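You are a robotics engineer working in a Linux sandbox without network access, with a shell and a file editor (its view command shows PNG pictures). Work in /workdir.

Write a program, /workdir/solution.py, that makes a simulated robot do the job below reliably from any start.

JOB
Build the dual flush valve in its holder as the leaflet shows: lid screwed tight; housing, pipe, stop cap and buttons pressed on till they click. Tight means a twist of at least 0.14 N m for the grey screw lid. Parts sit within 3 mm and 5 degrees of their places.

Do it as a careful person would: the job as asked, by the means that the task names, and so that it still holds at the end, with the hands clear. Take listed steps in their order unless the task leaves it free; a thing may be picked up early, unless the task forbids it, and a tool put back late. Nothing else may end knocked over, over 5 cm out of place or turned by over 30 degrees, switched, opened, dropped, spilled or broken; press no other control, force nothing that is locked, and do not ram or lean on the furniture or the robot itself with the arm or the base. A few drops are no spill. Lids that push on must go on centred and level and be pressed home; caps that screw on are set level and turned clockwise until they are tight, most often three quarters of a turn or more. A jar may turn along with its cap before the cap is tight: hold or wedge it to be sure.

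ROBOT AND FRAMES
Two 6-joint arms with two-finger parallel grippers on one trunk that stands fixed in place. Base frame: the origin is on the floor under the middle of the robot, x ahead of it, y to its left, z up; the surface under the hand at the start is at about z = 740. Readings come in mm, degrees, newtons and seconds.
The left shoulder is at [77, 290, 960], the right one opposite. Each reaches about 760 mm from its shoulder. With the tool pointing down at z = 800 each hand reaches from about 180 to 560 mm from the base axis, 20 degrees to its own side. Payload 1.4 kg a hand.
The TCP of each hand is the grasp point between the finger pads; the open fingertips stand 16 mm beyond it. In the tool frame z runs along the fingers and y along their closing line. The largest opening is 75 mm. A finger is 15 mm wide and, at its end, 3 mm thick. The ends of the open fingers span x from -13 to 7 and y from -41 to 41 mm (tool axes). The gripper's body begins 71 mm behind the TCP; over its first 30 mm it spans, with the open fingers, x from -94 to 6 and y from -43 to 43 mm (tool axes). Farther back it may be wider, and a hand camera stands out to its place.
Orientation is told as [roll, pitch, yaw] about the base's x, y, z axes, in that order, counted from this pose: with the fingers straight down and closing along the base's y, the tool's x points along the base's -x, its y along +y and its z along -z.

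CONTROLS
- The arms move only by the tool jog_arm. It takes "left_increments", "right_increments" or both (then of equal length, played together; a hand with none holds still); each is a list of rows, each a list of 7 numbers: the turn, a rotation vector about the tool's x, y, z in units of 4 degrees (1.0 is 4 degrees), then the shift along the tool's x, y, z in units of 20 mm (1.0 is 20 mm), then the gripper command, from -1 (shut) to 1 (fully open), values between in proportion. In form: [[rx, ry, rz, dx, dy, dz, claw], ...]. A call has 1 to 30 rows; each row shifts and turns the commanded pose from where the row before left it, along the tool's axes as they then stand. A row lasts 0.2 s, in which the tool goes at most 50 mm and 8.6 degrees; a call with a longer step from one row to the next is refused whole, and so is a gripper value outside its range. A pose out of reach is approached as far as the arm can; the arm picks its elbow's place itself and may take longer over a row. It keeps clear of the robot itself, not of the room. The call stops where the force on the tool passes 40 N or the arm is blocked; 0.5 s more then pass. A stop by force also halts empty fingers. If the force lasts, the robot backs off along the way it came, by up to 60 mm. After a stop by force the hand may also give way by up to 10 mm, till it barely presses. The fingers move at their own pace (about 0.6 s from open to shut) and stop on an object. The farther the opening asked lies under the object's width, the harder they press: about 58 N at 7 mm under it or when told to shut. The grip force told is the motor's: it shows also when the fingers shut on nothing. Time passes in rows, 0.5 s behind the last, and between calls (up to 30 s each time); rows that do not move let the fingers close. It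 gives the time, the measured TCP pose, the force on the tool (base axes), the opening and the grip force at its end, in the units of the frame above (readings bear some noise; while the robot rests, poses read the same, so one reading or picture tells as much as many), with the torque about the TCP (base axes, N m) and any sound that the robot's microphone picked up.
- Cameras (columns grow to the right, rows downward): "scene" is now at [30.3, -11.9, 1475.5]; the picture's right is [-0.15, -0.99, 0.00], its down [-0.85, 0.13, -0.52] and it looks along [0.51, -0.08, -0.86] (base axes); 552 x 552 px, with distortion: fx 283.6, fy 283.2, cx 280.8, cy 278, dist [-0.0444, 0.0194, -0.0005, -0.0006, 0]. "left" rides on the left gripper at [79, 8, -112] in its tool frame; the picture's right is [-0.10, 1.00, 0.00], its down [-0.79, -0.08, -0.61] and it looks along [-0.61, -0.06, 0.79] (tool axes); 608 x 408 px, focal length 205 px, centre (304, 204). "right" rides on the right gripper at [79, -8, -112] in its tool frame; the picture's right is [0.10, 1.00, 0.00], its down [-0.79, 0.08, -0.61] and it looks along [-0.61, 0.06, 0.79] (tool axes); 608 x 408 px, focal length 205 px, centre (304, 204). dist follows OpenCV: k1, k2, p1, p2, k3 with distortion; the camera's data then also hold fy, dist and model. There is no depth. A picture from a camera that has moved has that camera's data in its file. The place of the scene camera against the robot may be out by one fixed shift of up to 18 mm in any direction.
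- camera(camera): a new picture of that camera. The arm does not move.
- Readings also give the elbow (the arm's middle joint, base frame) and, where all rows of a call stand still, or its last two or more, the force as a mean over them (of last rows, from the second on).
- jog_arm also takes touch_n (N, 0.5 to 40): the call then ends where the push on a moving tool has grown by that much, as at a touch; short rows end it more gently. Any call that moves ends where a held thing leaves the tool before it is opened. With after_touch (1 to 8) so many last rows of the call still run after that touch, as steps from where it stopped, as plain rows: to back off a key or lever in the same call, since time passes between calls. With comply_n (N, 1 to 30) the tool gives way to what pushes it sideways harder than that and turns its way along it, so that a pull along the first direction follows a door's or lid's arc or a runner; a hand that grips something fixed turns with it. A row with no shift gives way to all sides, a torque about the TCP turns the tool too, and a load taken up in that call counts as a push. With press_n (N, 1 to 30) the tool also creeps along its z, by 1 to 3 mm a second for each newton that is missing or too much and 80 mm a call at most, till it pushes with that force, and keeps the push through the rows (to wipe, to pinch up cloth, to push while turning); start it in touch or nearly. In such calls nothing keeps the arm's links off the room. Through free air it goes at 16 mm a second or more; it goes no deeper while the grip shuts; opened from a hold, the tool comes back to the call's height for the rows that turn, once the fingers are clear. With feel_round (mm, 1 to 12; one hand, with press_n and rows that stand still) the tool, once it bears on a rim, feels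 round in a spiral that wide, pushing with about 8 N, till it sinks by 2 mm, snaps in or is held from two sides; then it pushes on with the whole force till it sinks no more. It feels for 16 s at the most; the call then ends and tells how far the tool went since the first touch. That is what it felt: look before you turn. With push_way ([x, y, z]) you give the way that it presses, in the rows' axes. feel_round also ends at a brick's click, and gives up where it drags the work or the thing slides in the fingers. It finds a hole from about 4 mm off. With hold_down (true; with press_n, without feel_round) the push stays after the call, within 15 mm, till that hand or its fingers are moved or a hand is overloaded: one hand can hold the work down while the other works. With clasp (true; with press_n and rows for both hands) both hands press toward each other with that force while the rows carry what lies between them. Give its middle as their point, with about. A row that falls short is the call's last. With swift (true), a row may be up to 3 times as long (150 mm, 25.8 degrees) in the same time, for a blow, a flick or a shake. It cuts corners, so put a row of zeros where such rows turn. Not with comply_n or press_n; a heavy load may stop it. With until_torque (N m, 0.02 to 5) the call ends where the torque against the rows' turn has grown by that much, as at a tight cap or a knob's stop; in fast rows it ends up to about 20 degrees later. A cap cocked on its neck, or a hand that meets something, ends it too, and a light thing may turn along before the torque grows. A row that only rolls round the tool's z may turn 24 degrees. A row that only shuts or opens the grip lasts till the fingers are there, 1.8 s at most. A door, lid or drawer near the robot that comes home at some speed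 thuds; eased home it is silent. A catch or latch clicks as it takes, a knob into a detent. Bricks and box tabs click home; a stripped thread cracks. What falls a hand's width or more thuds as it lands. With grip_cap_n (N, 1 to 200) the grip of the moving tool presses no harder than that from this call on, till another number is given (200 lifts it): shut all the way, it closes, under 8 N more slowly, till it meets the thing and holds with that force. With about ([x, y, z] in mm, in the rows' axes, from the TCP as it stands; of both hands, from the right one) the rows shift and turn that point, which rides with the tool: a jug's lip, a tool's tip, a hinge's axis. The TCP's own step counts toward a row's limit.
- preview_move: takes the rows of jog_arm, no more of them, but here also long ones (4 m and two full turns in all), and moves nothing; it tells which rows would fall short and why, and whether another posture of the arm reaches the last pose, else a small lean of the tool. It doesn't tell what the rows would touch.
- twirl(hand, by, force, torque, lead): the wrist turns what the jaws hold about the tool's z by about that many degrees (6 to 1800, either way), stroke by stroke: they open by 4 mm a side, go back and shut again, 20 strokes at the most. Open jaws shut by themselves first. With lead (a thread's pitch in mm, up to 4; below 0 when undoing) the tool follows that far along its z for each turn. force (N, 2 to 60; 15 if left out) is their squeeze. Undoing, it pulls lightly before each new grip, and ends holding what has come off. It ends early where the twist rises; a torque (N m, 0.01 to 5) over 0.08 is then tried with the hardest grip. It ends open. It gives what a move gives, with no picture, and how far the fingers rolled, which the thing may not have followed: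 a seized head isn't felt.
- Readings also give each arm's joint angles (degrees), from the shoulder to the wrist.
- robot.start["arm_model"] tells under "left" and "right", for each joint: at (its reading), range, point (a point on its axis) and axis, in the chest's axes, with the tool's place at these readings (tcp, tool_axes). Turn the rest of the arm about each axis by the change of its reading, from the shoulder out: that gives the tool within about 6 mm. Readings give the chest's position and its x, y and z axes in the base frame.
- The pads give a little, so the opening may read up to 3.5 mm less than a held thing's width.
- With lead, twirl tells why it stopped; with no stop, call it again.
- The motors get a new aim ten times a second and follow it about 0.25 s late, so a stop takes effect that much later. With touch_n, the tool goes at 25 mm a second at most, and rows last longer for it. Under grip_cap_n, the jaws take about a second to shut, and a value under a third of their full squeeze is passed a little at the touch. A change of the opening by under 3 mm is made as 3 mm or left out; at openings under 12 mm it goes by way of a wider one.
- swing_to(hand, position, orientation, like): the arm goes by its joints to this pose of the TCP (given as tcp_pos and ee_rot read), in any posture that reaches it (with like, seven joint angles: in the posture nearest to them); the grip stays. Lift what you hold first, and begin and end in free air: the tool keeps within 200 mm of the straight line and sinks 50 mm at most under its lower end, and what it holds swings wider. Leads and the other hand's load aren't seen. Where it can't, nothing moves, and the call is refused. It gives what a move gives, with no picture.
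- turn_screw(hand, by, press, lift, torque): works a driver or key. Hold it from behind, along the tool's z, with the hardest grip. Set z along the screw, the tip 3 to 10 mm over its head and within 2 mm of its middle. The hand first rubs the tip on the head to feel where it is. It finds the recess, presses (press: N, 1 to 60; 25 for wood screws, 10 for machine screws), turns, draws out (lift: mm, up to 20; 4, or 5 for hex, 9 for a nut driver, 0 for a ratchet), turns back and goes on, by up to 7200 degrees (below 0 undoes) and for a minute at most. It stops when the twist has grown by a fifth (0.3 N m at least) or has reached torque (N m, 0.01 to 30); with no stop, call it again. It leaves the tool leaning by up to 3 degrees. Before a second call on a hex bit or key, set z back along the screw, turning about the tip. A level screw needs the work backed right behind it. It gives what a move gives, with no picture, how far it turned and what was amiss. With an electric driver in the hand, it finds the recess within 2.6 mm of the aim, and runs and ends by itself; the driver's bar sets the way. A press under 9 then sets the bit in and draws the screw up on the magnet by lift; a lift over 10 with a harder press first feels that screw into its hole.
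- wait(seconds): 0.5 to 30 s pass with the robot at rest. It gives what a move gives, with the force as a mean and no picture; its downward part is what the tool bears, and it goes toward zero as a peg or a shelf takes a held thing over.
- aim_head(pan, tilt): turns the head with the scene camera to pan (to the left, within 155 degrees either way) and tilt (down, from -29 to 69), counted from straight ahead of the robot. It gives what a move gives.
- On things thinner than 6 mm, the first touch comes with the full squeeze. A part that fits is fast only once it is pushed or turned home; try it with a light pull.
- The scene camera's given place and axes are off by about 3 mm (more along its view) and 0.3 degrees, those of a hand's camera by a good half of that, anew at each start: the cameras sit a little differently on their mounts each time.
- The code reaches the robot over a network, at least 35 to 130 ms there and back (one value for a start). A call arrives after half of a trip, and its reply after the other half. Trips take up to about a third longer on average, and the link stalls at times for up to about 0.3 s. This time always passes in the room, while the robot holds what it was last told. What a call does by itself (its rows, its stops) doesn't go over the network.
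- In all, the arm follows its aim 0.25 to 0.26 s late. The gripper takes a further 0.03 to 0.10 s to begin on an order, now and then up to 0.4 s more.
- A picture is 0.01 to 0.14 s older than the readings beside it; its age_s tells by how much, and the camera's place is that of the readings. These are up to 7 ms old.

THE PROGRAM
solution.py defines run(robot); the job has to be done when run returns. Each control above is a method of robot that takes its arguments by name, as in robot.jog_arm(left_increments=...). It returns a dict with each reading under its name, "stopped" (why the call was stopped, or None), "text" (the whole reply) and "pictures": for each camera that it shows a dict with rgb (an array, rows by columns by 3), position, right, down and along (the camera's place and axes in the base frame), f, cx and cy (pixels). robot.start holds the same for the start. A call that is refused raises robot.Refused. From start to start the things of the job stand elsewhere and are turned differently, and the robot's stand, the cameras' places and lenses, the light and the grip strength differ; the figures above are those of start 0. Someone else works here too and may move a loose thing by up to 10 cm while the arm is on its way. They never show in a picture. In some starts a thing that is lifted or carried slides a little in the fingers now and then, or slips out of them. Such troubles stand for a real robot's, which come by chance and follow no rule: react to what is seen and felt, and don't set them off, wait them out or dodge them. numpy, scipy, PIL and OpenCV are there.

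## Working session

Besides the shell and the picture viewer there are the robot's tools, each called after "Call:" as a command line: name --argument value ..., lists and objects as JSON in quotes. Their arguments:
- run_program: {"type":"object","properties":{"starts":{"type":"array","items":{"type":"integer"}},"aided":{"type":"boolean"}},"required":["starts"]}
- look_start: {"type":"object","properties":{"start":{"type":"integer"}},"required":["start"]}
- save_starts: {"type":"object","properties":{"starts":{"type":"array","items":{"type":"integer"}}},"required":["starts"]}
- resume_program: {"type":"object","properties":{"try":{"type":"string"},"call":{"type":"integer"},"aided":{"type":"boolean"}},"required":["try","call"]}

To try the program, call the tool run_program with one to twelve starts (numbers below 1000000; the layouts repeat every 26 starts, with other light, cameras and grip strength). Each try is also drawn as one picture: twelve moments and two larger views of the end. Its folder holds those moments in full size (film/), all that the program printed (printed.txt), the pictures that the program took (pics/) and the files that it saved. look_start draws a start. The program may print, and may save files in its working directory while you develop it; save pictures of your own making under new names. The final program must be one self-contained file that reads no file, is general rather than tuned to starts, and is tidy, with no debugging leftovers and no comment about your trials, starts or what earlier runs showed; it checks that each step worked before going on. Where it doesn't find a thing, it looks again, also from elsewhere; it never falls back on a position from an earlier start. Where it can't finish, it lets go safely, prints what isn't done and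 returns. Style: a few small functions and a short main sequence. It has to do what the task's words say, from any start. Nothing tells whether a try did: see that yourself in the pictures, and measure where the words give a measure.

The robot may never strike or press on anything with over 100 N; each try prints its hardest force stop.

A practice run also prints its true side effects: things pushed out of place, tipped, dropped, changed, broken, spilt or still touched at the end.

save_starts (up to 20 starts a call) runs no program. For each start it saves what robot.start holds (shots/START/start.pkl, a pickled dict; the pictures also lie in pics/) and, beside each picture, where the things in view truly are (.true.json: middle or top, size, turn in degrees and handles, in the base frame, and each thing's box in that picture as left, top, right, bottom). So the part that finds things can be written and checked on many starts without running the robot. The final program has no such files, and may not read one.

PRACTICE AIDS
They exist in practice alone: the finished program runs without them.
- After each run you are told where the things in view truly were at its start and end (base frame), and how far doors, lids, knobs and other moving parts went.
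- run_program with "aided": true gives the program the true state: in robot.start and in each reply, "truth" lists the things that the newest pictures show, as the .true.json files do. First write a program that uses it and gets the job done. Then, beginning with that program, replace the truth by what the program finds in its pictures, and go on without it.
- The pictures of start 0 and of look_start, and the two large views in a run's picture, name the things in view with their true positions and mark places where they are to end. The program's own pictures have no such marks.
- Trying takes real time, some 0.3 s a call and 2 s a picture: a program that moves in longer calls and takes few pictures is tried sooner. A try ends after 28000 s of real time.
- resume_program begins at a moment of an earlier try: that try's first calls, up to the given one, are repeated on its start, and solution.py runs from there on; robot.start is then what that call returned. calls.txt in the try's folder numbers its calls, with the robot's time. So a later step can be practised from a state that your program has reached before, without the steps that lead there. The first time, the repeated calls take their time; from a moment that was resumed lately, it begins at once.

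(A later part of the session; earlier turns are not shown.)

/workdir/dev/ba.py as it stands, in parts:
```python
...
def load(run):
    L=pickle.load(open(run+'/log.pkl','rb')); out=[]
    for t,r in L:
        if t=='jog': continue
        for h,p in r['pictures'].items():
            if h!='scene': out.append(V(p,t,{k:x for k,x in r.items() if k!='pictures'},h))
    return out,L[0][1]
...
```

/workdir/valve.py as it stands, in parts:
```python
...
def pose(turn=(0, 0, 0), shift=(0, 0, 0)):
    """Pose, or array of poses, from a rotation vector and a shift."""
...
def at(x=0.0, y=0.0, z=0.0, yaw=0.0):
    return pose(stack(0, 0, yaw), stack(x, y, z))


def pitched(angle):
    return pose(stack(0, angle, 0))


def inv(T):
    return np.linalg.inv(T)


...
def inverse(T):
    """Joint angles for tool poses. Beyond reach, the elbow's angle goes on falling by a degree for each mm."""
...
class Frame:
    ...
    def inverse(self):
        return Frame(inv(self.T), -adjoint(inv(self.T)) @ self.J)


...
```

```bash
cd /workdir && cat src/g_world.py src/h_paths.py dev/e6.py dev/log.py dev/fake.py dev/replay.py
```

```text
# ---------------------------------------------------------------- finding and following the parts

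SEEN = 0.55  # least score of a fit that counts as having seen the part
GRID = stack(*np.meshgrid(np.arange(100.0, 900, 5), np.arange(-750.0, 750, 5), indexing='ij'), TABLE)


def resting(part, tilt, roll=0.0, height=0.0):
    """The part's pose on the table at this tilt, with its middle over the origin."""
    T = pitched(tilt) @ at(yaw=roll)
    middle = apply(T, part.shape.middle) if tilt % 180 else np.zeros(3)
    lowest = apply(T, part.shape.rows[:, :3])[:, 2].min() - 0.4 if tilt else 0
    return at(-middle[0], -middle[1], TABLE + height - lowest) @ T


def likely_poses(part):
    """The ways in which the part may stand or lie at the start."""
    if part is HOUSING:
        rests = [resting(part, 90, roll) for roll in (0, 30, 60)]
        return [at(yaw=yaw) @ T for T in rests for yaw in range(0, 360, 15)] + [resting(part, 0)]
    height = {WASHER: 16, PIPE: 8}.get(part, 0)
    poses = [resting(part, 0, yaw, height) for yaw in range(0, max(part.symmetry, 1), 15)]
    return poses + [at(yaw=yaw) @ resting(part, 97) for yaw in range(0, 360, 15) if part is TUBE]


class World:
    """The two arms and all that is believed about the things on the table."""

    def __init__(self, robot):
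        self.robot, self.kalman = robot, Filter()
        self.arms = [Arm(robot, self.kalman, name) for name in ('left', 'right')]
        self.bodies = {part: Body(self.kalman, part) for part in [HOLDER] + STEPS}
        self.bare = np.zeros(GRID.shape[:2], np.float32)

    def known(self):
        return sorted((body for body in self.bodies.values() if body.known), key=lambda body: -body.shape.reach)

    def others(self, but, camera):
        return [(other.shape, inv(camera) @ other.T) for other in self.known() if other not in but]

    def shoot(self, arm):
        arm.refresh()
        return Picture(self.robot.camera(camera=arm.name)['pictures'][arm.name], arm)

    def track(self, arm, picture, body):
        """Fits the body where it is believed to be, and takes the fit in if it is good. Returns the score."""
        camera = arm.frame() @ arm.mount.own()
        frame = camera.inverse() @ body.frame()
        if length(apply(frame.T, body.shape.middle)) > 300 + 8 * body.shape.reach:
            return None
        rough = np.diag(np.square([8 / body.shape.reach] * 3 + [0.15] * 3))
        fit = picture.fit(body.part, frame.T, self.kalman.spread(frame) + rough, self.others([body], camera.T))
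        if fit and fit.score > SEEN:
            self.kalman.update(frame, fit.info, fit.pull, rough)
        return fit and fit.score

    def candidates(self, picture, camera, body, poses, where):
        """The few poses on the table that best suit the colours: the part's own inside, the table's all round."""
        part, found, view = body.part, [], inv(camera)
        tint = picture.tint(part.colour) * (picture.depth > 1e3)
        wood = np.maximum(picture.tint('wood'), 0.5 * (picture.depth < 1e3)).astype(np.float32)
        for T in poses:
            inside = apply(T, picture.coloured(part, T)[:48])
            spots = where - [0, 0, TABLE]
            for count in (3, 10):
                chance = sample(tint, picture.project(apply(view, spots[:, None] + inside[:count]))).mean(1)
                spots = spots[chance > 0.45]
            if not len(spots):
                continue
            ways = at(yaw=np.arange(0, 360, 22.5))[:, :3, 0]
            around = inside[(inside @ ways.T).argmax(0)] + 9 * ways
            score = (sample(tint, picture.project(apply(view, spots[:, None] + inside))).mean(1)
                     + 0.7 * sample(wood, picture.project(apply(view, spots[:, None] + around))).mean(1))
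            found += [(score[i], at(*spots[i]) @ T) for i in np.argsort(-score)[:12]]
        best = []
        for score, T in sorted(found, key=lambda item: -item[0]):
            marks = apply(T, part.shape.cloud[:12])
            if score > 0.95 and all(length(marks - other).mean() > 4 + 0.15 * part.shape.reach for other, _ in best):
                best.append((marks, T))
            if len(best) == 6:
                break
        return [T for _, T in best]

    def rivals(self, body, T):
        """The bodies that this one would overlap at T."""
        cloud = apply(T, body.shape.cloud[:150])
        return [other for other in self.known() if other is not body
                and length(other.centre - cloud.mean(0)) < other.shape.reach + body.shape.reach
                and (other.shape.distance(apply(inv(other.T), cloud)) < 3).mean() > 0.1]

    def find(self, arm, picture, body, poses):
        """Searches the picture for the part, and takes the best fit if it beats what is believed."""
        camera = arm.frame() @ arm.mount.own()
        doubt = np.sqrt(np.diag(self.kalman.spread(camera)))
        where = GRID[length(GRID - camera.T[:3, 3]) < 380 + 6 * body.shape.reach]
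        best = (max(SEEN + 0.1, body.score + 0.03), None, None)
        for T in self.candidates(picture, camera.T, body, poses, where):
            rivals = self.rivals(body, T)
            sight = apply(T, body.shape.middle) - camera.T[:3, 3]
            ray = np.r_[0, 0, 0, sight @ T[:3, :3] / sight[2] * min(doubt[3:].max(), 3 + 5 * doubt[:3].max())]
            cov = body.noise(T, [0.7 * doubt[:3].max()] * 2 + [7, 4, 4, 1]) + np.outer(ray, ray)
            cov[2, 2] += 100 * (body.part is HOUSING)
            fit = picture.fit(body.part, inv(camera.T) @ T, cov, self.others([body] + rivals, camera.T))
            score = fit.score * min(1, 0.3 + fit.share) if fit else 0
            if score > max([best[0]] + [other.score + 0.05 + other.mounted for other in rivals]):
                best = (score, fit, T)
        if best[1] is None:
            return False
        body.score, fit, T = best
        for other in self.rivals(body, T):
            other.forget()
        body.put(T, [0.3, 0.3, 10, 50, 50, 0.4])
        self.kalman.cov[body.slots, body.slots][2, 2] += 200 * (body.part is HOUSING)
        self.kalman.update(camera.inverse() @ body.frame(), fit.info, fit.pull, 0.05 * np.eye(6))
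        return True

    def look(self, arm, seek=()):
        """Takes a picture, follows what is known and searches for the parts in `seek`. Returns the scores."""
        picture = self.shoot(arm)
        scores = {body.part: self.track(arm, picture, body) for body in self.known()}
        for part in seek:
            self.find(arm, picture, self.bodies[part], likely_poses(part))
        return scores
# ---------------------------------------------------------------- room to move

def leaflet_cloud():
    """The leaning leaflet with some room to spare, in the holder's frame."""
    x, z = np.meshgrid(np.arange(-290.0, 260, 12), np.arange(0.0, 280, 12))
    return stack(x, 175 + 0.55 * z, z).reshape(-1, 3)


class Room:
    """Everything that a moving arm has to keep clear of."""

    def __init__(self, world, *but):
        clouds = [apply(body.T, body.shape.cloud) for body in world.known() if body not in but and not body.arm]
        holder = world.bodies[HOLDER]
        if holder.known:
            clouds.append(apply(holder.T, leaflet_cloud()))
        self.points = np.vstack(clouds + [np.zeros((1, 3))])
        self.tree = cKDTree(self.points)

    def nearest(self, points):
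        return self.tree.query(points, distance_upper_bound=100)[0].clip(0, 100)

    def for_hand(self, arm, tools, gap):
        """How far the hand is from the nearest thing on the table, for each pose."""
        corners = apply(tools, hand_corners(gap))
        low, high = corners.min(1) - 25, corners.max(1) + 25
        points = self.points[((self.points > low.min(0)) & (self.points < high.max(0))).all(1)]
        which, point = np.nonzero(((points > low[:, None]) & (points < high[:, None])).all(2))
        local = np.einsum('ni,nij->nj', points[point] - tools[which, :3, 3], tools[which, :3, :3])
        clear = np.full(len(tools), 25.0)
        np.minimum.at(clear, which, hand_distance(local, gap, arm.side))
        return clear

    def for_arm(self, arm, q, gap):
        """The same for the forearm and the wrist, and between the hand and the robot's trunk."""
        _, _, elbow, wrist, knuckle, _, tool = (arm.foot.local @ T for T in joint_frames(q))
        line = np.linspace(elbow[:, :3, 3], wrist[:, :3, 3], 5, axis=1)
        spots = np.concatenate([line, apply(knuckle, np.array([(0.0, 0, 0), (65, 0, 0)]))], 1)
        corners = apply(tool, hand_corners(gap))
        trunk = np.maximum(corners[..., 0] - 125, np.maximum(np.abs(corners[..., 1]) - 380, 880 - corners[..., 2]))
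        return np.minimum(self.nearest(spots).min(1) - 45, trunk.min(1))

    def clearance(self, arm, q):
        """Least room about the arm and its load, for each set of joint angles."""
        tools, gap = arm.tool_at(q), max(arm.gap, arm.opening)
        clear = [self.for_hand(arm, tools, gap), self.for_arm(arm, q, gap), hand_height(tools, gap)]
        if arm.load:
            points = apply(tools @ arm.load.local, arm.load.shape.cloud[:100])
            clear += [self.nearest(points).min(1) - 3, points[..., 2].min(1) - TABLE]
        return np.min(clear, axis=0)


def hand_height(tools, gap):
    return apply(tools, hand_corners(gap))[..., 2].min(-1) - TABLE


def raised(q):
    """The same posture lifted by ever more, from the shoulder alone or drawn in as well."""
    lifts = [(0, 0, 0)] + [(-lift, 0, 0) for lift in (7, 15, 25, 38)] + [(-1.6 * lift, lift, 0) for lift in (9, 18, 30)]
    return [(q + np.r_[0, lift, 0, 0]).clip(LOWEST, HIGHEST) for lift in lifts]


def route(world, arm, goal):
    """Joint angles on a way to the goal that keeps clear of everything, lifting no more than is needed."""
    room, start = Room(world), arm.q
    ends = arm.tool_at(np.array([start, goal]))[:, :3, 3]
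    allowed = room.clearance(arm, np.array([start, goal])) - 2

    def shortfall(a, b):
        q = joint_line(a, b, 20)
        away = length(arm.tool_at(q)[:, None, :3, 3] - ends)
        return max(0, (np.minimum(24, (allowed + 0.25 * away).min(1)) - room.clearance(arm, q)).max())

    ups = [(shortfall(start, q), i, q) for i, q in enumerate(raised(start))]
    downs = [(shortfall(goal, q), i, q) for i, q in enumerate(raised(goal))]
    best = (np.inf, None)
    for up, down in sorted(((u, d) for u in ups for d in downs),
                           key=lambda ud: abs(ud[0][2] - start).sum() + abs(ud[1][2] - goal).sum()):
        if max(up[0], down[0]) < best[0]:
            best = min(best, (max(up[0], down[0], shortfall(up[2], down[2])), [start, up[2], down[2], goal]),
                       key=lambda item: item[0])
    if best[0] > 12:
        raise Trouble('there is no clear way for the arm')
    legs = [joint_line(a, b, 32) for a, b in zip(best[1], best[1][1:]) if np.any(a != b)]
    return np.vstack([np.vstack([leg, leg[-1]]) for leg in legs] or [goal])


def park(world, arm):
    """Folds the arm away to its own side."""
    folded = np.array([50 * arm.side, -5, 98, 72, 0, 0])
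    if np.abs(arm.q - folded).max() > 6:
        arm.follow(route(world, arm, folded), rest=0)


def travel(world, arm, q):
    for other in world.arms:
        if other is not arm:
            park(world, other)
    arm.glide(route(world, arm, q))


def viewpoint(world, arm, target, distance, turn=0):
    """Joint angles from which the hand camera sees the target, as steeply as may be. None if there are none."""
    offset, tilt, far = (a.ravel() for a in np.meshgrid(np.arange(-90, 91, 15), np.arange(-10, 51, 5), (1, 1.2, 1.4)))
    tools = at(*target, heading(target - arm.foot.local[:3, 3]) + offset) @ pitched(180 - tilt)
    tools = tools @ pose(shift=-arm.mount.local[:3, 3] - distance * far[:, None] * unit(np.array([-0.22, 0, 1])))
    q = arm.joints_for(tools)
    cost = np.abs(tilt + 8) + 70 * far + 0.3 * np.abs(offset - turn)
    room = Room(world)
    for i in np.argsort(cost):
        if leeway(q[i]) > 4 and room.clearance(arm, q[i:i + 1])[0] > 24:
            return q[i]
    return None
def run(robot):
    robot=Logged(robot)
    try:
        w=World(robot); H=w.bodies[HOLDER]; L,R=w.arms
        def view(arm,p,d,turn=0):
            q=viewpoint(w,arm,np.array(p,float),d,turn)
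            if q is None: print('no view',p); return
            travel(w,arm,q); robot.log.append(('way',arm.way.copy(),None)); s=w.look(arm,[HOLDER])
            print(arm.name,np.round(p),s.get(HOLDER),round(H.score,2),H.known and H.T[:3,3],H.known and round(heading(H.T[:3,0])),arm.q-q)
        for a in w.arms: w.look(a,[HOLDER])
        view(R,[400,-100,740],300)
        for a,x,y,turn in ((R,0,0,-30),(R,230,90,0),(R,230,-110,30),(R,0,130,30),(L,0,0,30),(L,-230,90,0),(L,-230,-110,-30),(L,0,-130,-30)):
            T=H.T@at(yaw=0 if H.T[0,1]>0 else 180)
            view(a,apply(T,np.array([x,y,0.])),290,turn)
        print([ (t['name'],apply(inv(T),np.array(t['centre'])),t['yaw']-heading(T[:3,0]),t['size']) for t in {t['name']:t for n,k,r in robot.log if r for t in r.get('truth',[])}.values() if 'leaf' in t['name']])
    finally: robot.save()
import pickle, time
class Logged:
    def __init__(s,robot):
        s.r=robot; s.start=robot.start; s.Refused=robot.Refused; s.log=[('start',{},robot.start)]
    def __getattr__(s,name):
        def call(**kw):
            r=getattr(s.r,name)(**kw); s.log.append((name,kw,r)); return r
        return call
    def save(s): pickle.dump(s.log,open('log.pkl','wb'))
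np.set_printoptions(suppress=True,precision=2,linewidth=200)
"""kinematic stand-in to catch plain bugs before a real try"""
import sys,pickle,numpy as np
sys.path.insert(0,'/workdir')
import runpy,os
os.chdir('/tmp'); g=runpy.run_path('/workdir/solution.py'); globals().update(g)
class Fake:
    class Refused(Exception): pass
    def __init__(s,n):
        s.start=pickle.load(open(f'/workdir/shots/{n}/start.pkl','rb')); s.r=dict(s.start)
        s.T={h:forward(Arm(s,Filter(),h).q) for h in('left','right')}
    def jog_arm(s,**kw):
        for h,sd in(('left',1),('right',-1)):
            for r in kw.get(h+'_increments',[]):
                st=np.array(r[:6])*[4,4,4,20,20,20]; assert length(st[:3])<8.6 and length(st[3:])<50,st
                s.T[h]=nudged(s.T[h],st)
            q=inverse(s.T[h]); s.r[h+'_joint angles']=[-sd*q[0],q[1],0,q[2],q[3],90+sd*q[4],sd*q[5]]
        return {**s.r,'stopped':None,'text':''}
    def camera(s,camera):
        p=dict(s.start['pictures'][camera]); s.n=getattr(s,'n',0)+1
        if s.n>2: p['rgb']=p['rgb']*0+100
        return {'pictures':{camera:p}}
run(Fake(int(sys.argv[1])))
"""offline: feed the pictures of a logged try to the perception"""
import sys,pickle,time; sys.path.insert(0,'/workdir')
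from valve import *
np.set_printoptions(suppress=True,precision=2,linewidth=200)
NAMES=dict(zip(['valve seat','red seal washer','grey lift tube','blue float','steel ring weight','white valve housing','green float','yellow stop cap','black overflow pipe','grey screw lid','small flush button','large flush button'],STEPS))
class Stub:
    def __init__(s,start): s.start=start
    def camera(s,camera): return s.reply
def pictures(run):
    L=pickle.load(open(run+'/log.pkl','rb')); r=Stub(L[0][2]); w=World(r); w.truth={}; way=None
    for name,kw,rep in L:
        if rep: w.truth.update({NAMES[t['name']]:t for t in rep.get('truth',[]) if t['name'] in NAMES})
    for name,kw,rep in L:
        if name=='way': way=kw
        elif rep and 'time' in rep and 'left_joint angles' in rep:
            for a in w.arms: a.read(rep)
        elif name=='camera':
            a=w.arms[kw['camera']=='right']; r.reply=rep
            if way is not None: a.way=way
            yield w,a,rep['pictures'][a.name]
def draw(w,a,shot,k=1.5,scores={}):
    pic=Picture(shot,a); cam=a.tool@a.mount.local
    im=cv2.resize(shot['rgb'][...,::-1],None,fx=k,fy=k,interpolation=cv2.INTER_CUBIC)
    for b in w.known():
        e=pic.edges(b.shape,inv(cam)@b.T,w.others([b],cam))
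        for u,o in zip(e.pixels,e.outer):
            if o or k>2: cv2.circle(im,tuple(int(x) for x in ((u+.5)*k-.5)*16),8,(0,255,0) if o else (255,0,255),-1,cv2.LINE_AA,4)
        if len(e.pixels): cv2.putText(im,b.part.name.replace('valve ','')[:5]+(' %.2f'%scores[b.part] if scores.get(b.part) is not None else ''),tuple(int(x*k) for x in e.pixels.max(0)),0,.45,(255,255,255),1,cv2.LINE_AA)
    return im
def sheet(ims,n,f='/workdir/v/a.png'):
    ims=list(ims); ims+=[ims[0]*0]*(-len(ims)%n); cv2.imwrite(f,np.vstack([np.hstack(ims[i:i+n]) for i in range(0,len(ims),n)]))
```

```bash
cd /workdir && cat lay.py; cat /tmp/a.py; ls runs/010_start26; cat shots/0/pics/*scene.true.json | head -c 3500
```

```text
import json,glob,pickle,sys
import numpy as np
def truth(s):
    d={}
    for f in glob.glob(f'shots/{s}/pics/*.true.json'):
        for t in json.load(open(f))['things']: d[t['name']]=t
    return d
if __name__=='__main__':
    T={s:truth(s) for s in range(26) if glob.glob(f'shots/{s}/pics/*.true.json')}
    names=sorted({n for d in T.values() for n in d})
    for n in names:
        print(n)
        print('  '+' | '.join(f"{s}:{T[s][n]['centre'][0]:.0f},{T[s][n]['centre'][1]:.0f},{T[s][n]['centre'][2]:.0f} y{T[s][n]['yaw']:.0f} t{T[s][n]['tilt']}" for s in T if n in T[s]))
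        print('  ',{tuple(T[s][n]['size']) for s in T if n in T[s]})
import sys; sys.path.insert(0,'/workdir')
from dev.replay import *
order=[HOLDER]+sorted(STEPS,key=lambda p:-p.shape.reach)
ims=[]
for i,(w,a,shot) in enumerate(pictures(sys.argv[1])):
    t=time.time(); sc=w.look(a,order if i>2 else [HOLDER])
    T=inv(at(60,300*a.side,960)@forward(a.q))@camera_pose(shot)
    print(i,a.name,round(time.time()-t,1),twist(T)[3:],' '.join(f"{p.name[:5]}:{sc.get(p) or 0:.2f}/{w.bodies[p].score:.2f}" for p in order))
    if i>2: ims.append(draw(w,a,shot,1.05,sc))
for p,t in w.truth.items():
    b=w.bodies[p]; print(p.name,b.known and b.centre-t['centre'],b.known and np.sqrt(np.diag(w.kalman.spread(b.frame()))))
for a in w.arms: print(a.errors)
sheet(ims,3)
calls.txt
film
film.png
log.pkl
pics
printed.txt
solution.py
{"time_s": 0.0, "things": [{"name": "valve seat", "centre": [490.0, 115.0, 798.0], "size": [116.0, 60.0, 116.0], "yaw": -4.0, "tilt": 0, "foot_top_z": [740.0, 856.0], "box": [200, 260, 221, 296]}, {"name": "red seal washer", "centre": [459.0, -197.0, 758.0], "size": [43.0, 43.0, 4.0], "yaw": -84.0, "tilt": 0, "foot_top_z": [756.0, 760.0], "box": [308, 268, 323, 281]}, {"name": "grey lift tube", "centre": [555.0, -251.0, 788.0], "size": [41.0, 41.0, 96.0], "yaw": 42.0, "tilt": 0, "foot_top_z": [740.0, 836.0]}, {"name": "blue float", "centre": [376.0, -215.0, 755.0], "size": [43.0, 43.0, 30.0], "yaw": 30.0, "tilt": 0, "foot_top_z": [740.0, 770.0], "box": [320, 289, 337, 307]}, {"name": "steel ring weight", "centre": [309.0, -414.0, 744.0], "size": [33.0, 33.0, 9.0], "yaw": -40.0, "tilt": 0, "foot_top_z": [740.0, 749.0], "box": [394, 304, 408, 317]}, {"name": "green float", "centre": [310.0, -197.0, 754.0], "size": [29.0, 29.0, 28.0], "yaw": 138.0, "tilt": 0, "foot_top_z":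 [740.0, 768.0], "box": [322, 313, 333, 327]}, {"name": "white valve housing", "centre": [398.0, 234.0, 768.0], "size": [57.0, 57.0, 114.0], "yaw": 95.0, "tilt": 90, "foot_top_z": [740.0, 797.0], "box": [142, 296, 191, 325]}, {"name": "black overflow pipe", "centre": [470.0, -309.0, 808.0], "size": [21.0, 21.0, 120.0], "yaw": -84.0, "tilt": 0, "foot_top_z": [748.0, 868.0], "box": [347, 241, 363, 271]}, {"name": "yellow stop cap", "centre": [320.0, -279.0, 747.0], "size": [16.0, 16.0, 14.0], "yaw": -55.0, "tilt": 0, "foot_top_z": [740.0, 754.0], "box": [352, 310, 358, 317]}, {"name": "grey screw lid", "centre": [333.0, -87.0, 751.0], "size": [58.0, 58.0, 23.0], "yaw": 86.0, "tilt": 0, "foot_top_z": [740.0, 763.0], "box": [276, 309, 298, 331]}, {"name": "large flush button", "centre": [359.0, 47.0, 748.0], "size": [27.0, 48.0, 16.0], "yaw": -158.0, "tilt": 0, "foot_top_z": [740.0, 756.0], "box": [230, 311, 247, 326]}, {"name": "small flush button", "centre": [581.0, 237.0, 748.0], "size": [18.0, 47.0, 16.0], "yaw": -117.0, "tilt": 0, "foot_top_z": [740.0, 756.0]}, {"name": "peg board", "centre": [465.0, -254.0, 757.0], "size": [170.0, 64.0, 34.0], "yaw": -84.0, "tilt": 0, "foot_top_z": [740.0, 774.0], "box": [303, 262, 363, 288]}]}
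```

View /workdir/v/leaflet.png

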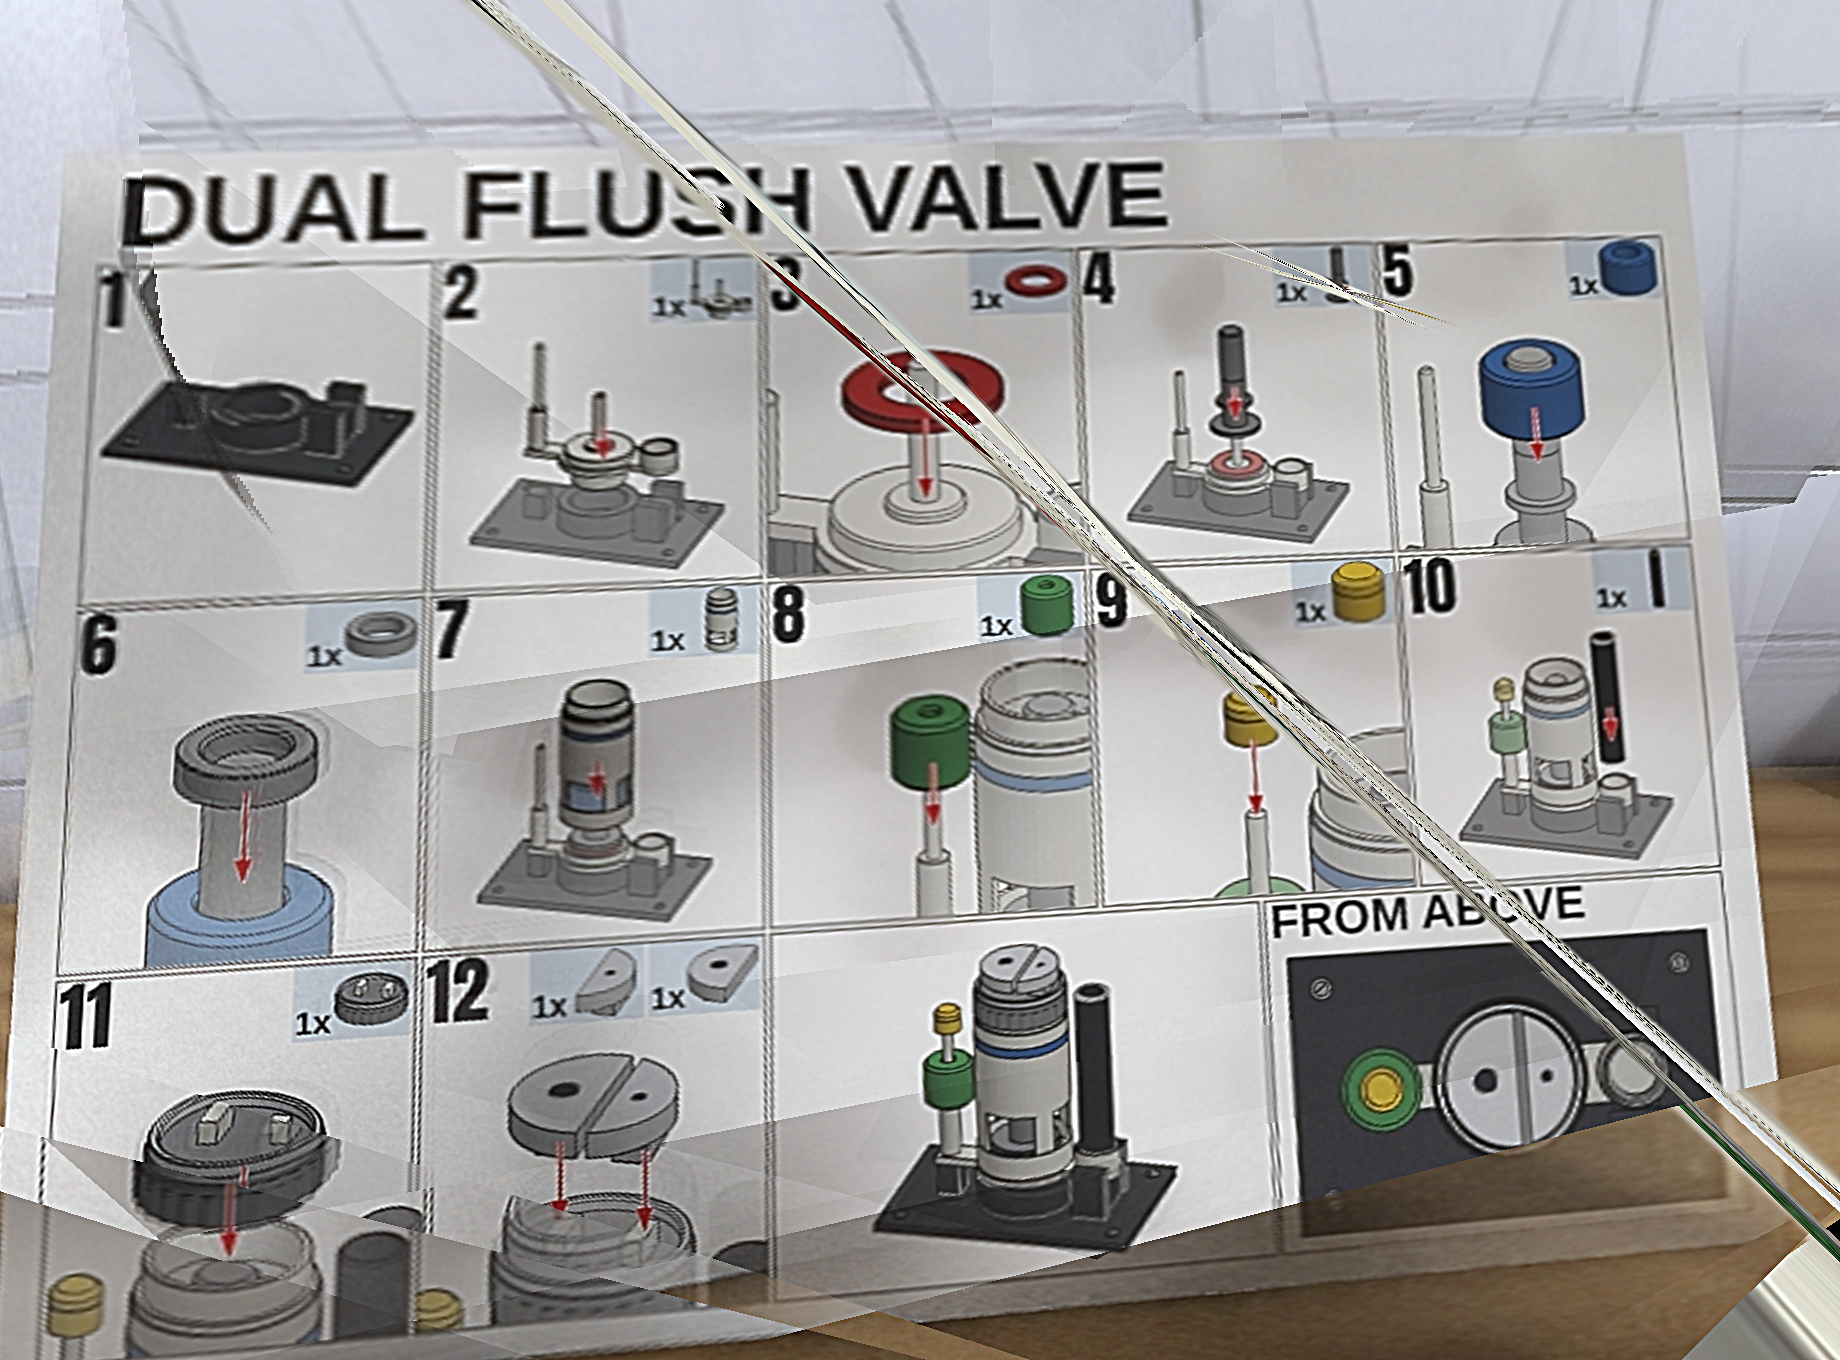

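View /workdir/start0/pics/000_scene.png

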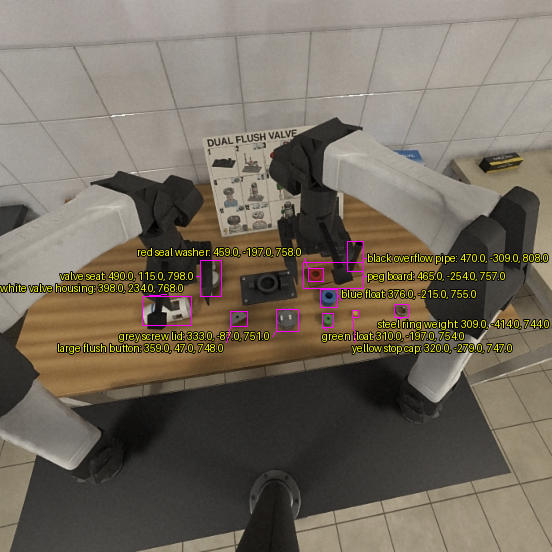

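```bash
cd /workdir && cat > /tmp/b.py <<'E'
import sys,pickle; sys.path.insert(0,'/workdir')
from valve import *
np.set_printoptions(suppress=True,precision=3,linewidth=200)
L=pickle.load(open('runs/010_start26/log.pkl','rb'))
n=0
for name,kw,r in L:
    if name=='jog_arm':
        n+=1
        if n==3: print({k:v for k,v in r.items() if k not in('pictures','truth')})
        h='left' if 'left_increments' in kw else 'right'; sd=1 if h=='left' else -1
        a=r[h+'_joint angles']; q=np.array([-sd*a[0],a[1],a[3],a[4],sd*(a[5]-90),sd*a[6]])
        T=pose(Rotation.from_euler('xyz',r[h+'_ee_rot'],degrees=True).as_rotvec(degrees=True),r[h+'_tcp_pos'])@pitched(180)
        print(h,inverse(inv(at(60,300*sd,960))@T)-q,r['chest position'],r['chest axes'][0])
    if name=='camera' and n==3: print({k:v for k,v in list(r['pictures'].values())[0].items() if k!='rgb'},r.keys())
E
python /tmp/b.py; cat dev/e4.py dev/e5.py | head -80; cat dev/plot.py
```

```text
left [-0.024 -0.053  0.054 -0.1    0.061  0.015] [0.1, 0.0, 960.0] [1.0, 0.0, 0.0]
right [-0.045 -0.049  0.023 -0.075 -0.006 -0.055] [0.1, 0.0, 960.0] [1.0, 0.0, 0.0]
{'stopped': None, 'text': "time: 10.7\nleft_tcp_pos: [227.5, 502.7, 1029.2]\nleft_ee_rot: [0.3, -15.7, 50.3]\nleft_wrist_force: [3.0, 3.4, 3.7]\nleft_mean force: [2.69, 2.71, 3.28]\nleft_torque: [-0.04, 0.09, 0.08]\nleft_finger_gap: 75.0\nleft_gripper_force: 0.0\nleft_joint angles: [-50.2, -5.8, 0.0, 98.2, 72.0, 90.4, 0.1]\nleft_elbow: [55.9, 295.1, 1223.1]\nright_tcp_pos: [445.2, -33.9, 920.1]\nright_ee_rot: [1.6, -7.8, 4.9]\nright_wrist_force: [-11.1, -7.6, -3.3]\nright_mean force: [-9.99, -7.42, -3.22]\nright_torque: [0.08, -0.01, 0.11]\nright_finger_gap: 75.0\nright_gripper_force: 0.2\nright_joint angles: [32.9, 51.1, 0.0, 44.0, 77.4, 92.3, 27.8]\nright_elbow: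 [249.1, -176.9, 1126.0]\nright joints allow a turn about the tool's z of: [90.0, -150.0]\nchest position: [0.1, 0.0, 960.0]\nchest axes: [[1.0, 0.0, 0.0], [0.0, 1.0, 0.0], [0.0, 0.0, 1.0]]\nhead pan, tilt: [-11.1, 58.0]", 'time': 10.7, 'left_tcp_pos': [227.5, 502.7, 1029.2], 'left_ee_rot': [0.3, -15.7, 50.3], 'left_wrist_force': [3.0, 3.4, 3.7], 'left_mean force': [2.69, 2.71, 3.28], 'left_torque': [-0.04, 0.09, 0.08], 'left_finger_gap': 75.0, 'left_gripper_force': 0.0, 'left_joint angles': [-50.2, -5.8, 0.0, 98.2, 72.0, 90.4, 0.1], 'left_elbow': [55.9, 295.1, 1223.1], 'right_tcp_pos': [445.2, -33.9, 920.1], 'right_ee_rot': [1.6, -7.8, 4.9], 'right_wrist_force': [-11.1, -7.6, -3.3], 'right_mean force': [-9.99, -7.42, -3.22], 'right_torque': [0.08, -0.01, 0.11], 'right_finger_gap': 75.0, 'right_gripper_force': 0.2, 'right_joint angles': [32.9, 51.1, 0.0, 44.0, 77.4, 92.3, 27.8], 'right_elbow': [249.1, -176.9, 1126.0], "right joints allow a turn about the tool's z of": [90.0, -150.0], 'chest position': [0.1, 0.0, 960.0], 'chest axes': [[1.0, 0.0, 0.0], [0.0, 1.0, 0.0], [0.0, 0.0, 1.0]], 'head pan, tilt': [-11.1, 58.0]}
right [ 0.026 -0.109  0.12  -0.152  0.059  0.033] [0.1, 0.0, 960.0] [1.0, 0.0, 0.0]
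{'position': array([ 353.6,  -52. , 1020.6]), 'right': array([-0.183,  0.983,  0.014]), 'down': array([0.689, 0.118, 0.715]), 'along': array([ 0.702,  0.141, -0.699]), 'f': 205.3, 'cx': 304.0, 'cy': 204.0, 'age_s': 0.036} dict_keys(['stopped', 'text', 'taken', 'truth', 'pictures'])
right [ 0.008 -0.152  0.26  -0.103 -0.062 -0.003] [0.1, 0.0, 960.0] [1.0, 0.0, 0.0]
right [-0.045  0.005 -0.079  0.035 -0.015 -0.045] [0.1, 0.0, 960.0] [1.0, 0.0, 0.0]
right [ 0.036  0.14  -0.201  0.129 -0.006 -0.078] [0.1, 0.0, 960.0] [1.0, 0.0, 0.0]
right [-0.051  0.054 -0.021  0.068 -0.013  0.053] [0.1, 0.0, 960.0] [1.0, 0.0, 0.0]
left [ 0.027 -0.049  0.112 -0.084  0.006 -0.043] [0.1, 0.0, 960.0] [1.0, 0.0, 0.0]
left [-0.036 -0.132  0.274 -0.123 -0.007 -0.081] [0.1, 0.0, 960.0] [1.0, 0.0, 0.0]
left [ 0.021  0.023 -0.082  0.066  0.019  0.096] [0.1, 0.0, 960.0] [1.0, 0.0, 0.0]
left [-0.021  0.008 -0.041  0.013  0.018 -0.022] [0.1, 0.0, 960.0] [1.0, 0.0, 0.0]
def run(robot):
    x=X(robot); h='right'; t0=time.time()
    np.set_printoptions(suppress=True,precision=1,linewidth=200)
    def show(tag):
        p,R=x.cmd[h]; a,b=x.pose(h)
        print(tag,x.last['time'],'c',ik(h,p,R)-q0,'q',x.q(h)-q0,'dp',a-p,'F',np.array(x.last[h+'_wrist_force']))
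    x.jmove('left',[250,450,1000],rot([0,0,20]))
    P=np.array([440,-70,870.]);R=rot([0,0,30]); q0=ik(h,P,R)
    x.jmove(h,P,R,0); show('arr')
    for i in range(3): x.play(h,[x.cmd[h]]); show('zero')
    x.last=robot.wait(seconds=5); show('wait')
    x.play(h,[x.cmd[h]]*20); show('zero20')
    for j in (1,2,0):
        for a in list(np.arange(.4,2.41,.4))+list(np.arange(2,-2.41,-.4))+list(np.arange(-2,.01,.4)):
            x.play(h,[fk(h,q0+a*np.eye(6)[j])]); show(f'J{j}')
    for k in range(3):
        x.move(h,P+[0,0,40],R,rest=1); show('up')
        if k==0:
            for i in range(20): x.move(h,P+[0,0,38-2*i],R,rest=0); show('dn')
        if k==1:
            x.move(h,P,R,step=1.4,rest=0); show('slow')
        if k==2:
            x.move(h,P,R,step=10,rest=0); show('fast')
    rng=np.random.default_rng(0)
    for k in range(5):
        x.move(h,P+rng.normal(0,20,3),R,rest=0)
        x.play(h,[fk(h,q0+np.array([.6,1,1,.6,.6,.6])*2.5*(1-i/8)*(-1)**i) for i in range(9) for _ in range(2)]); show('dither')
    print(time.time()-t0)
def run(robot):
    x=X(robot); h='right'
    np.set_printoptions(suppress=True,precision=1,linewidth=200)
    def show(tag):
        p,R=x.cmd[h]; a,b=x.pose(h)
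        print(tag,'c-P',p-P,'p-P',a-P,'c-q',ik(h,p,R)-x.q(h),'F',np.array(x.last.get(h+'_mean force',x.last[h+'_wrist_force'])))
    def said(): print('   ',[l for l in x.last['text'].split('\n') if not l.startswith(('left_','right_','chest','head','time','right joints'))])
    x.jmove('right',[250,-200,950],rot([0,-30,40]))
    R=rot([0,-70,51]); L=np.array([390,100,900.])
    x.jmove('left',L,rot([0,0,-39]))
    x.jmove('right',L+[0,0,10]-R@[0,0,150]-R@[79,-8,0],R,2)
    for yaw,claw in ((-39,1),(-129,1),(-129,-1),(-84,0),(51,0),(6,1)):
        x.claw['left']=claw; x.jmove('left',L,rot([0,0,yaw]),4); x.pic('right','grip'); x.pic('left','own')
    x.jmove('left',L+[0,0,50],rot([0,-35,-84]),3); x.pic('right','grip'); x.pic('scene','sc')
    x.claw['left']=1; x.jmove('left',[250,450,1000],rot([0,0,20]))
    x.claw[h]=-1
    P=np.array([470,-440,756.]);R=rot([0,0,-10])
    x.jmove(h,P+[0,-20,170],rot([0,-10,-10])); x.move(h,P+[0,0,30],R); show('above')
    for dz in (10,0,-10,-20,-30,-40,-50): x.move(h,P+[0,0,dz],R,step=5,rest=2); show('push')
    for d in ([6,0,-50],[12,0,-50],[0,0,-50],[-12,0,-50],[0,0,-50],[0,10,-50],[0,-10,-50],[0,0,-50],[0,0,-20],[0,0,30]): x.move(h,P+d,R,step=5,rest=2); show('side')
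    def cmdz(): print('   ',robot.preview_move(right_increments=[[0,0,0,0,0,40,-1]])['text'][30:140])
    cmdz()
    x.move(h,P+[0,0,-30],R,step=3,rest=0,touch_n=4); show('touch'); said(); cmdz()
    Z=[[0]*6+[-1]]
    x.jog(h,Z*3); show('zero'); cmdz()
    x.jog(h,Z*5,press_n=8); show('press8'); said(); cmdz()
    x.jog(h,Z*3); show('zero'); cmdz()
    x.jog(h,Z*15,press_n=25); show('press25'); said(); cmdz()
    x.jog(h,Z*3); show('zero'); cmdz()
    x.jog(h,Z*3,press_n=10,feel_round=4); show('feel'); said(); cmdz()
    x.jog(h,[[0,0,0,0,0,-.5,-1]]*4+Z*2); show('up40'); cmdz()
    x.save()
import cv2,numpy as np
def panel(series,w=420,h=300,title='',line=False):
    im=np.full((h,w,3),255,np.uint8)
    X=np.concatenate([np.asarray(s[0],float) for s in series]);Y=np.concatenate([np.asarray(s[1],float) for s in series])
    x0,x1,y0,y1=np.nanmin(X),np.nanmax(X)+1e-9,np.nanmin(Y),np.nanmax(Y)+1e-9
    f=lambda x,y:(int(45+(x-x0)/(x1-x0)*(w-55)),int(h-20-(y-y0)/(y1-y0)*(h-40)))
    for t in np.linspace(0,1,5):
        cv2.putText(im,f'{y0+t*(y1-y0):.2f}',(0,f(x0,y0+t*(y1-y0))[1]),0,.35,(0,0,0)); cv2.putText(im,f'{x0+t*(x1-x0):.2f}',(f(x0+t*(x1-x0),y0)[0]-22,h-4),0,.35,(0,0,0))
    if y0<0<y1: cv2.line(im,f(x0,0),f(x1,0),(200,200,200))
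    if x0<0<x1: cv2.line(im,f(0,y0),f(0,y1),(200,200,200))
    for s,c in zip(series,[(200,0,0),(0,0,220),(0,150,0),(0,150,200),(150,0,150),(0,0,0)]*3):
        P=[f(x,y) for x,y in zip(*s) if np.isfinite(y)]
        for p in P: cv2.circle(im,p,2,c,-1)
        if line: cv2.polylines(im,[np.array(P)],False,c)
    cv2.putText(im,title,(50,12),0,.45,(0,0,0)); return im
def grid(ps,n,out):
    ps=list(ps)+[ps[0]*0+255]*(-len(ps)%n)
    cv2.imwrite(out,np.vstack([np.hstack(ps[i:i+n]) for i in range(0,len(ps),n)]))
```

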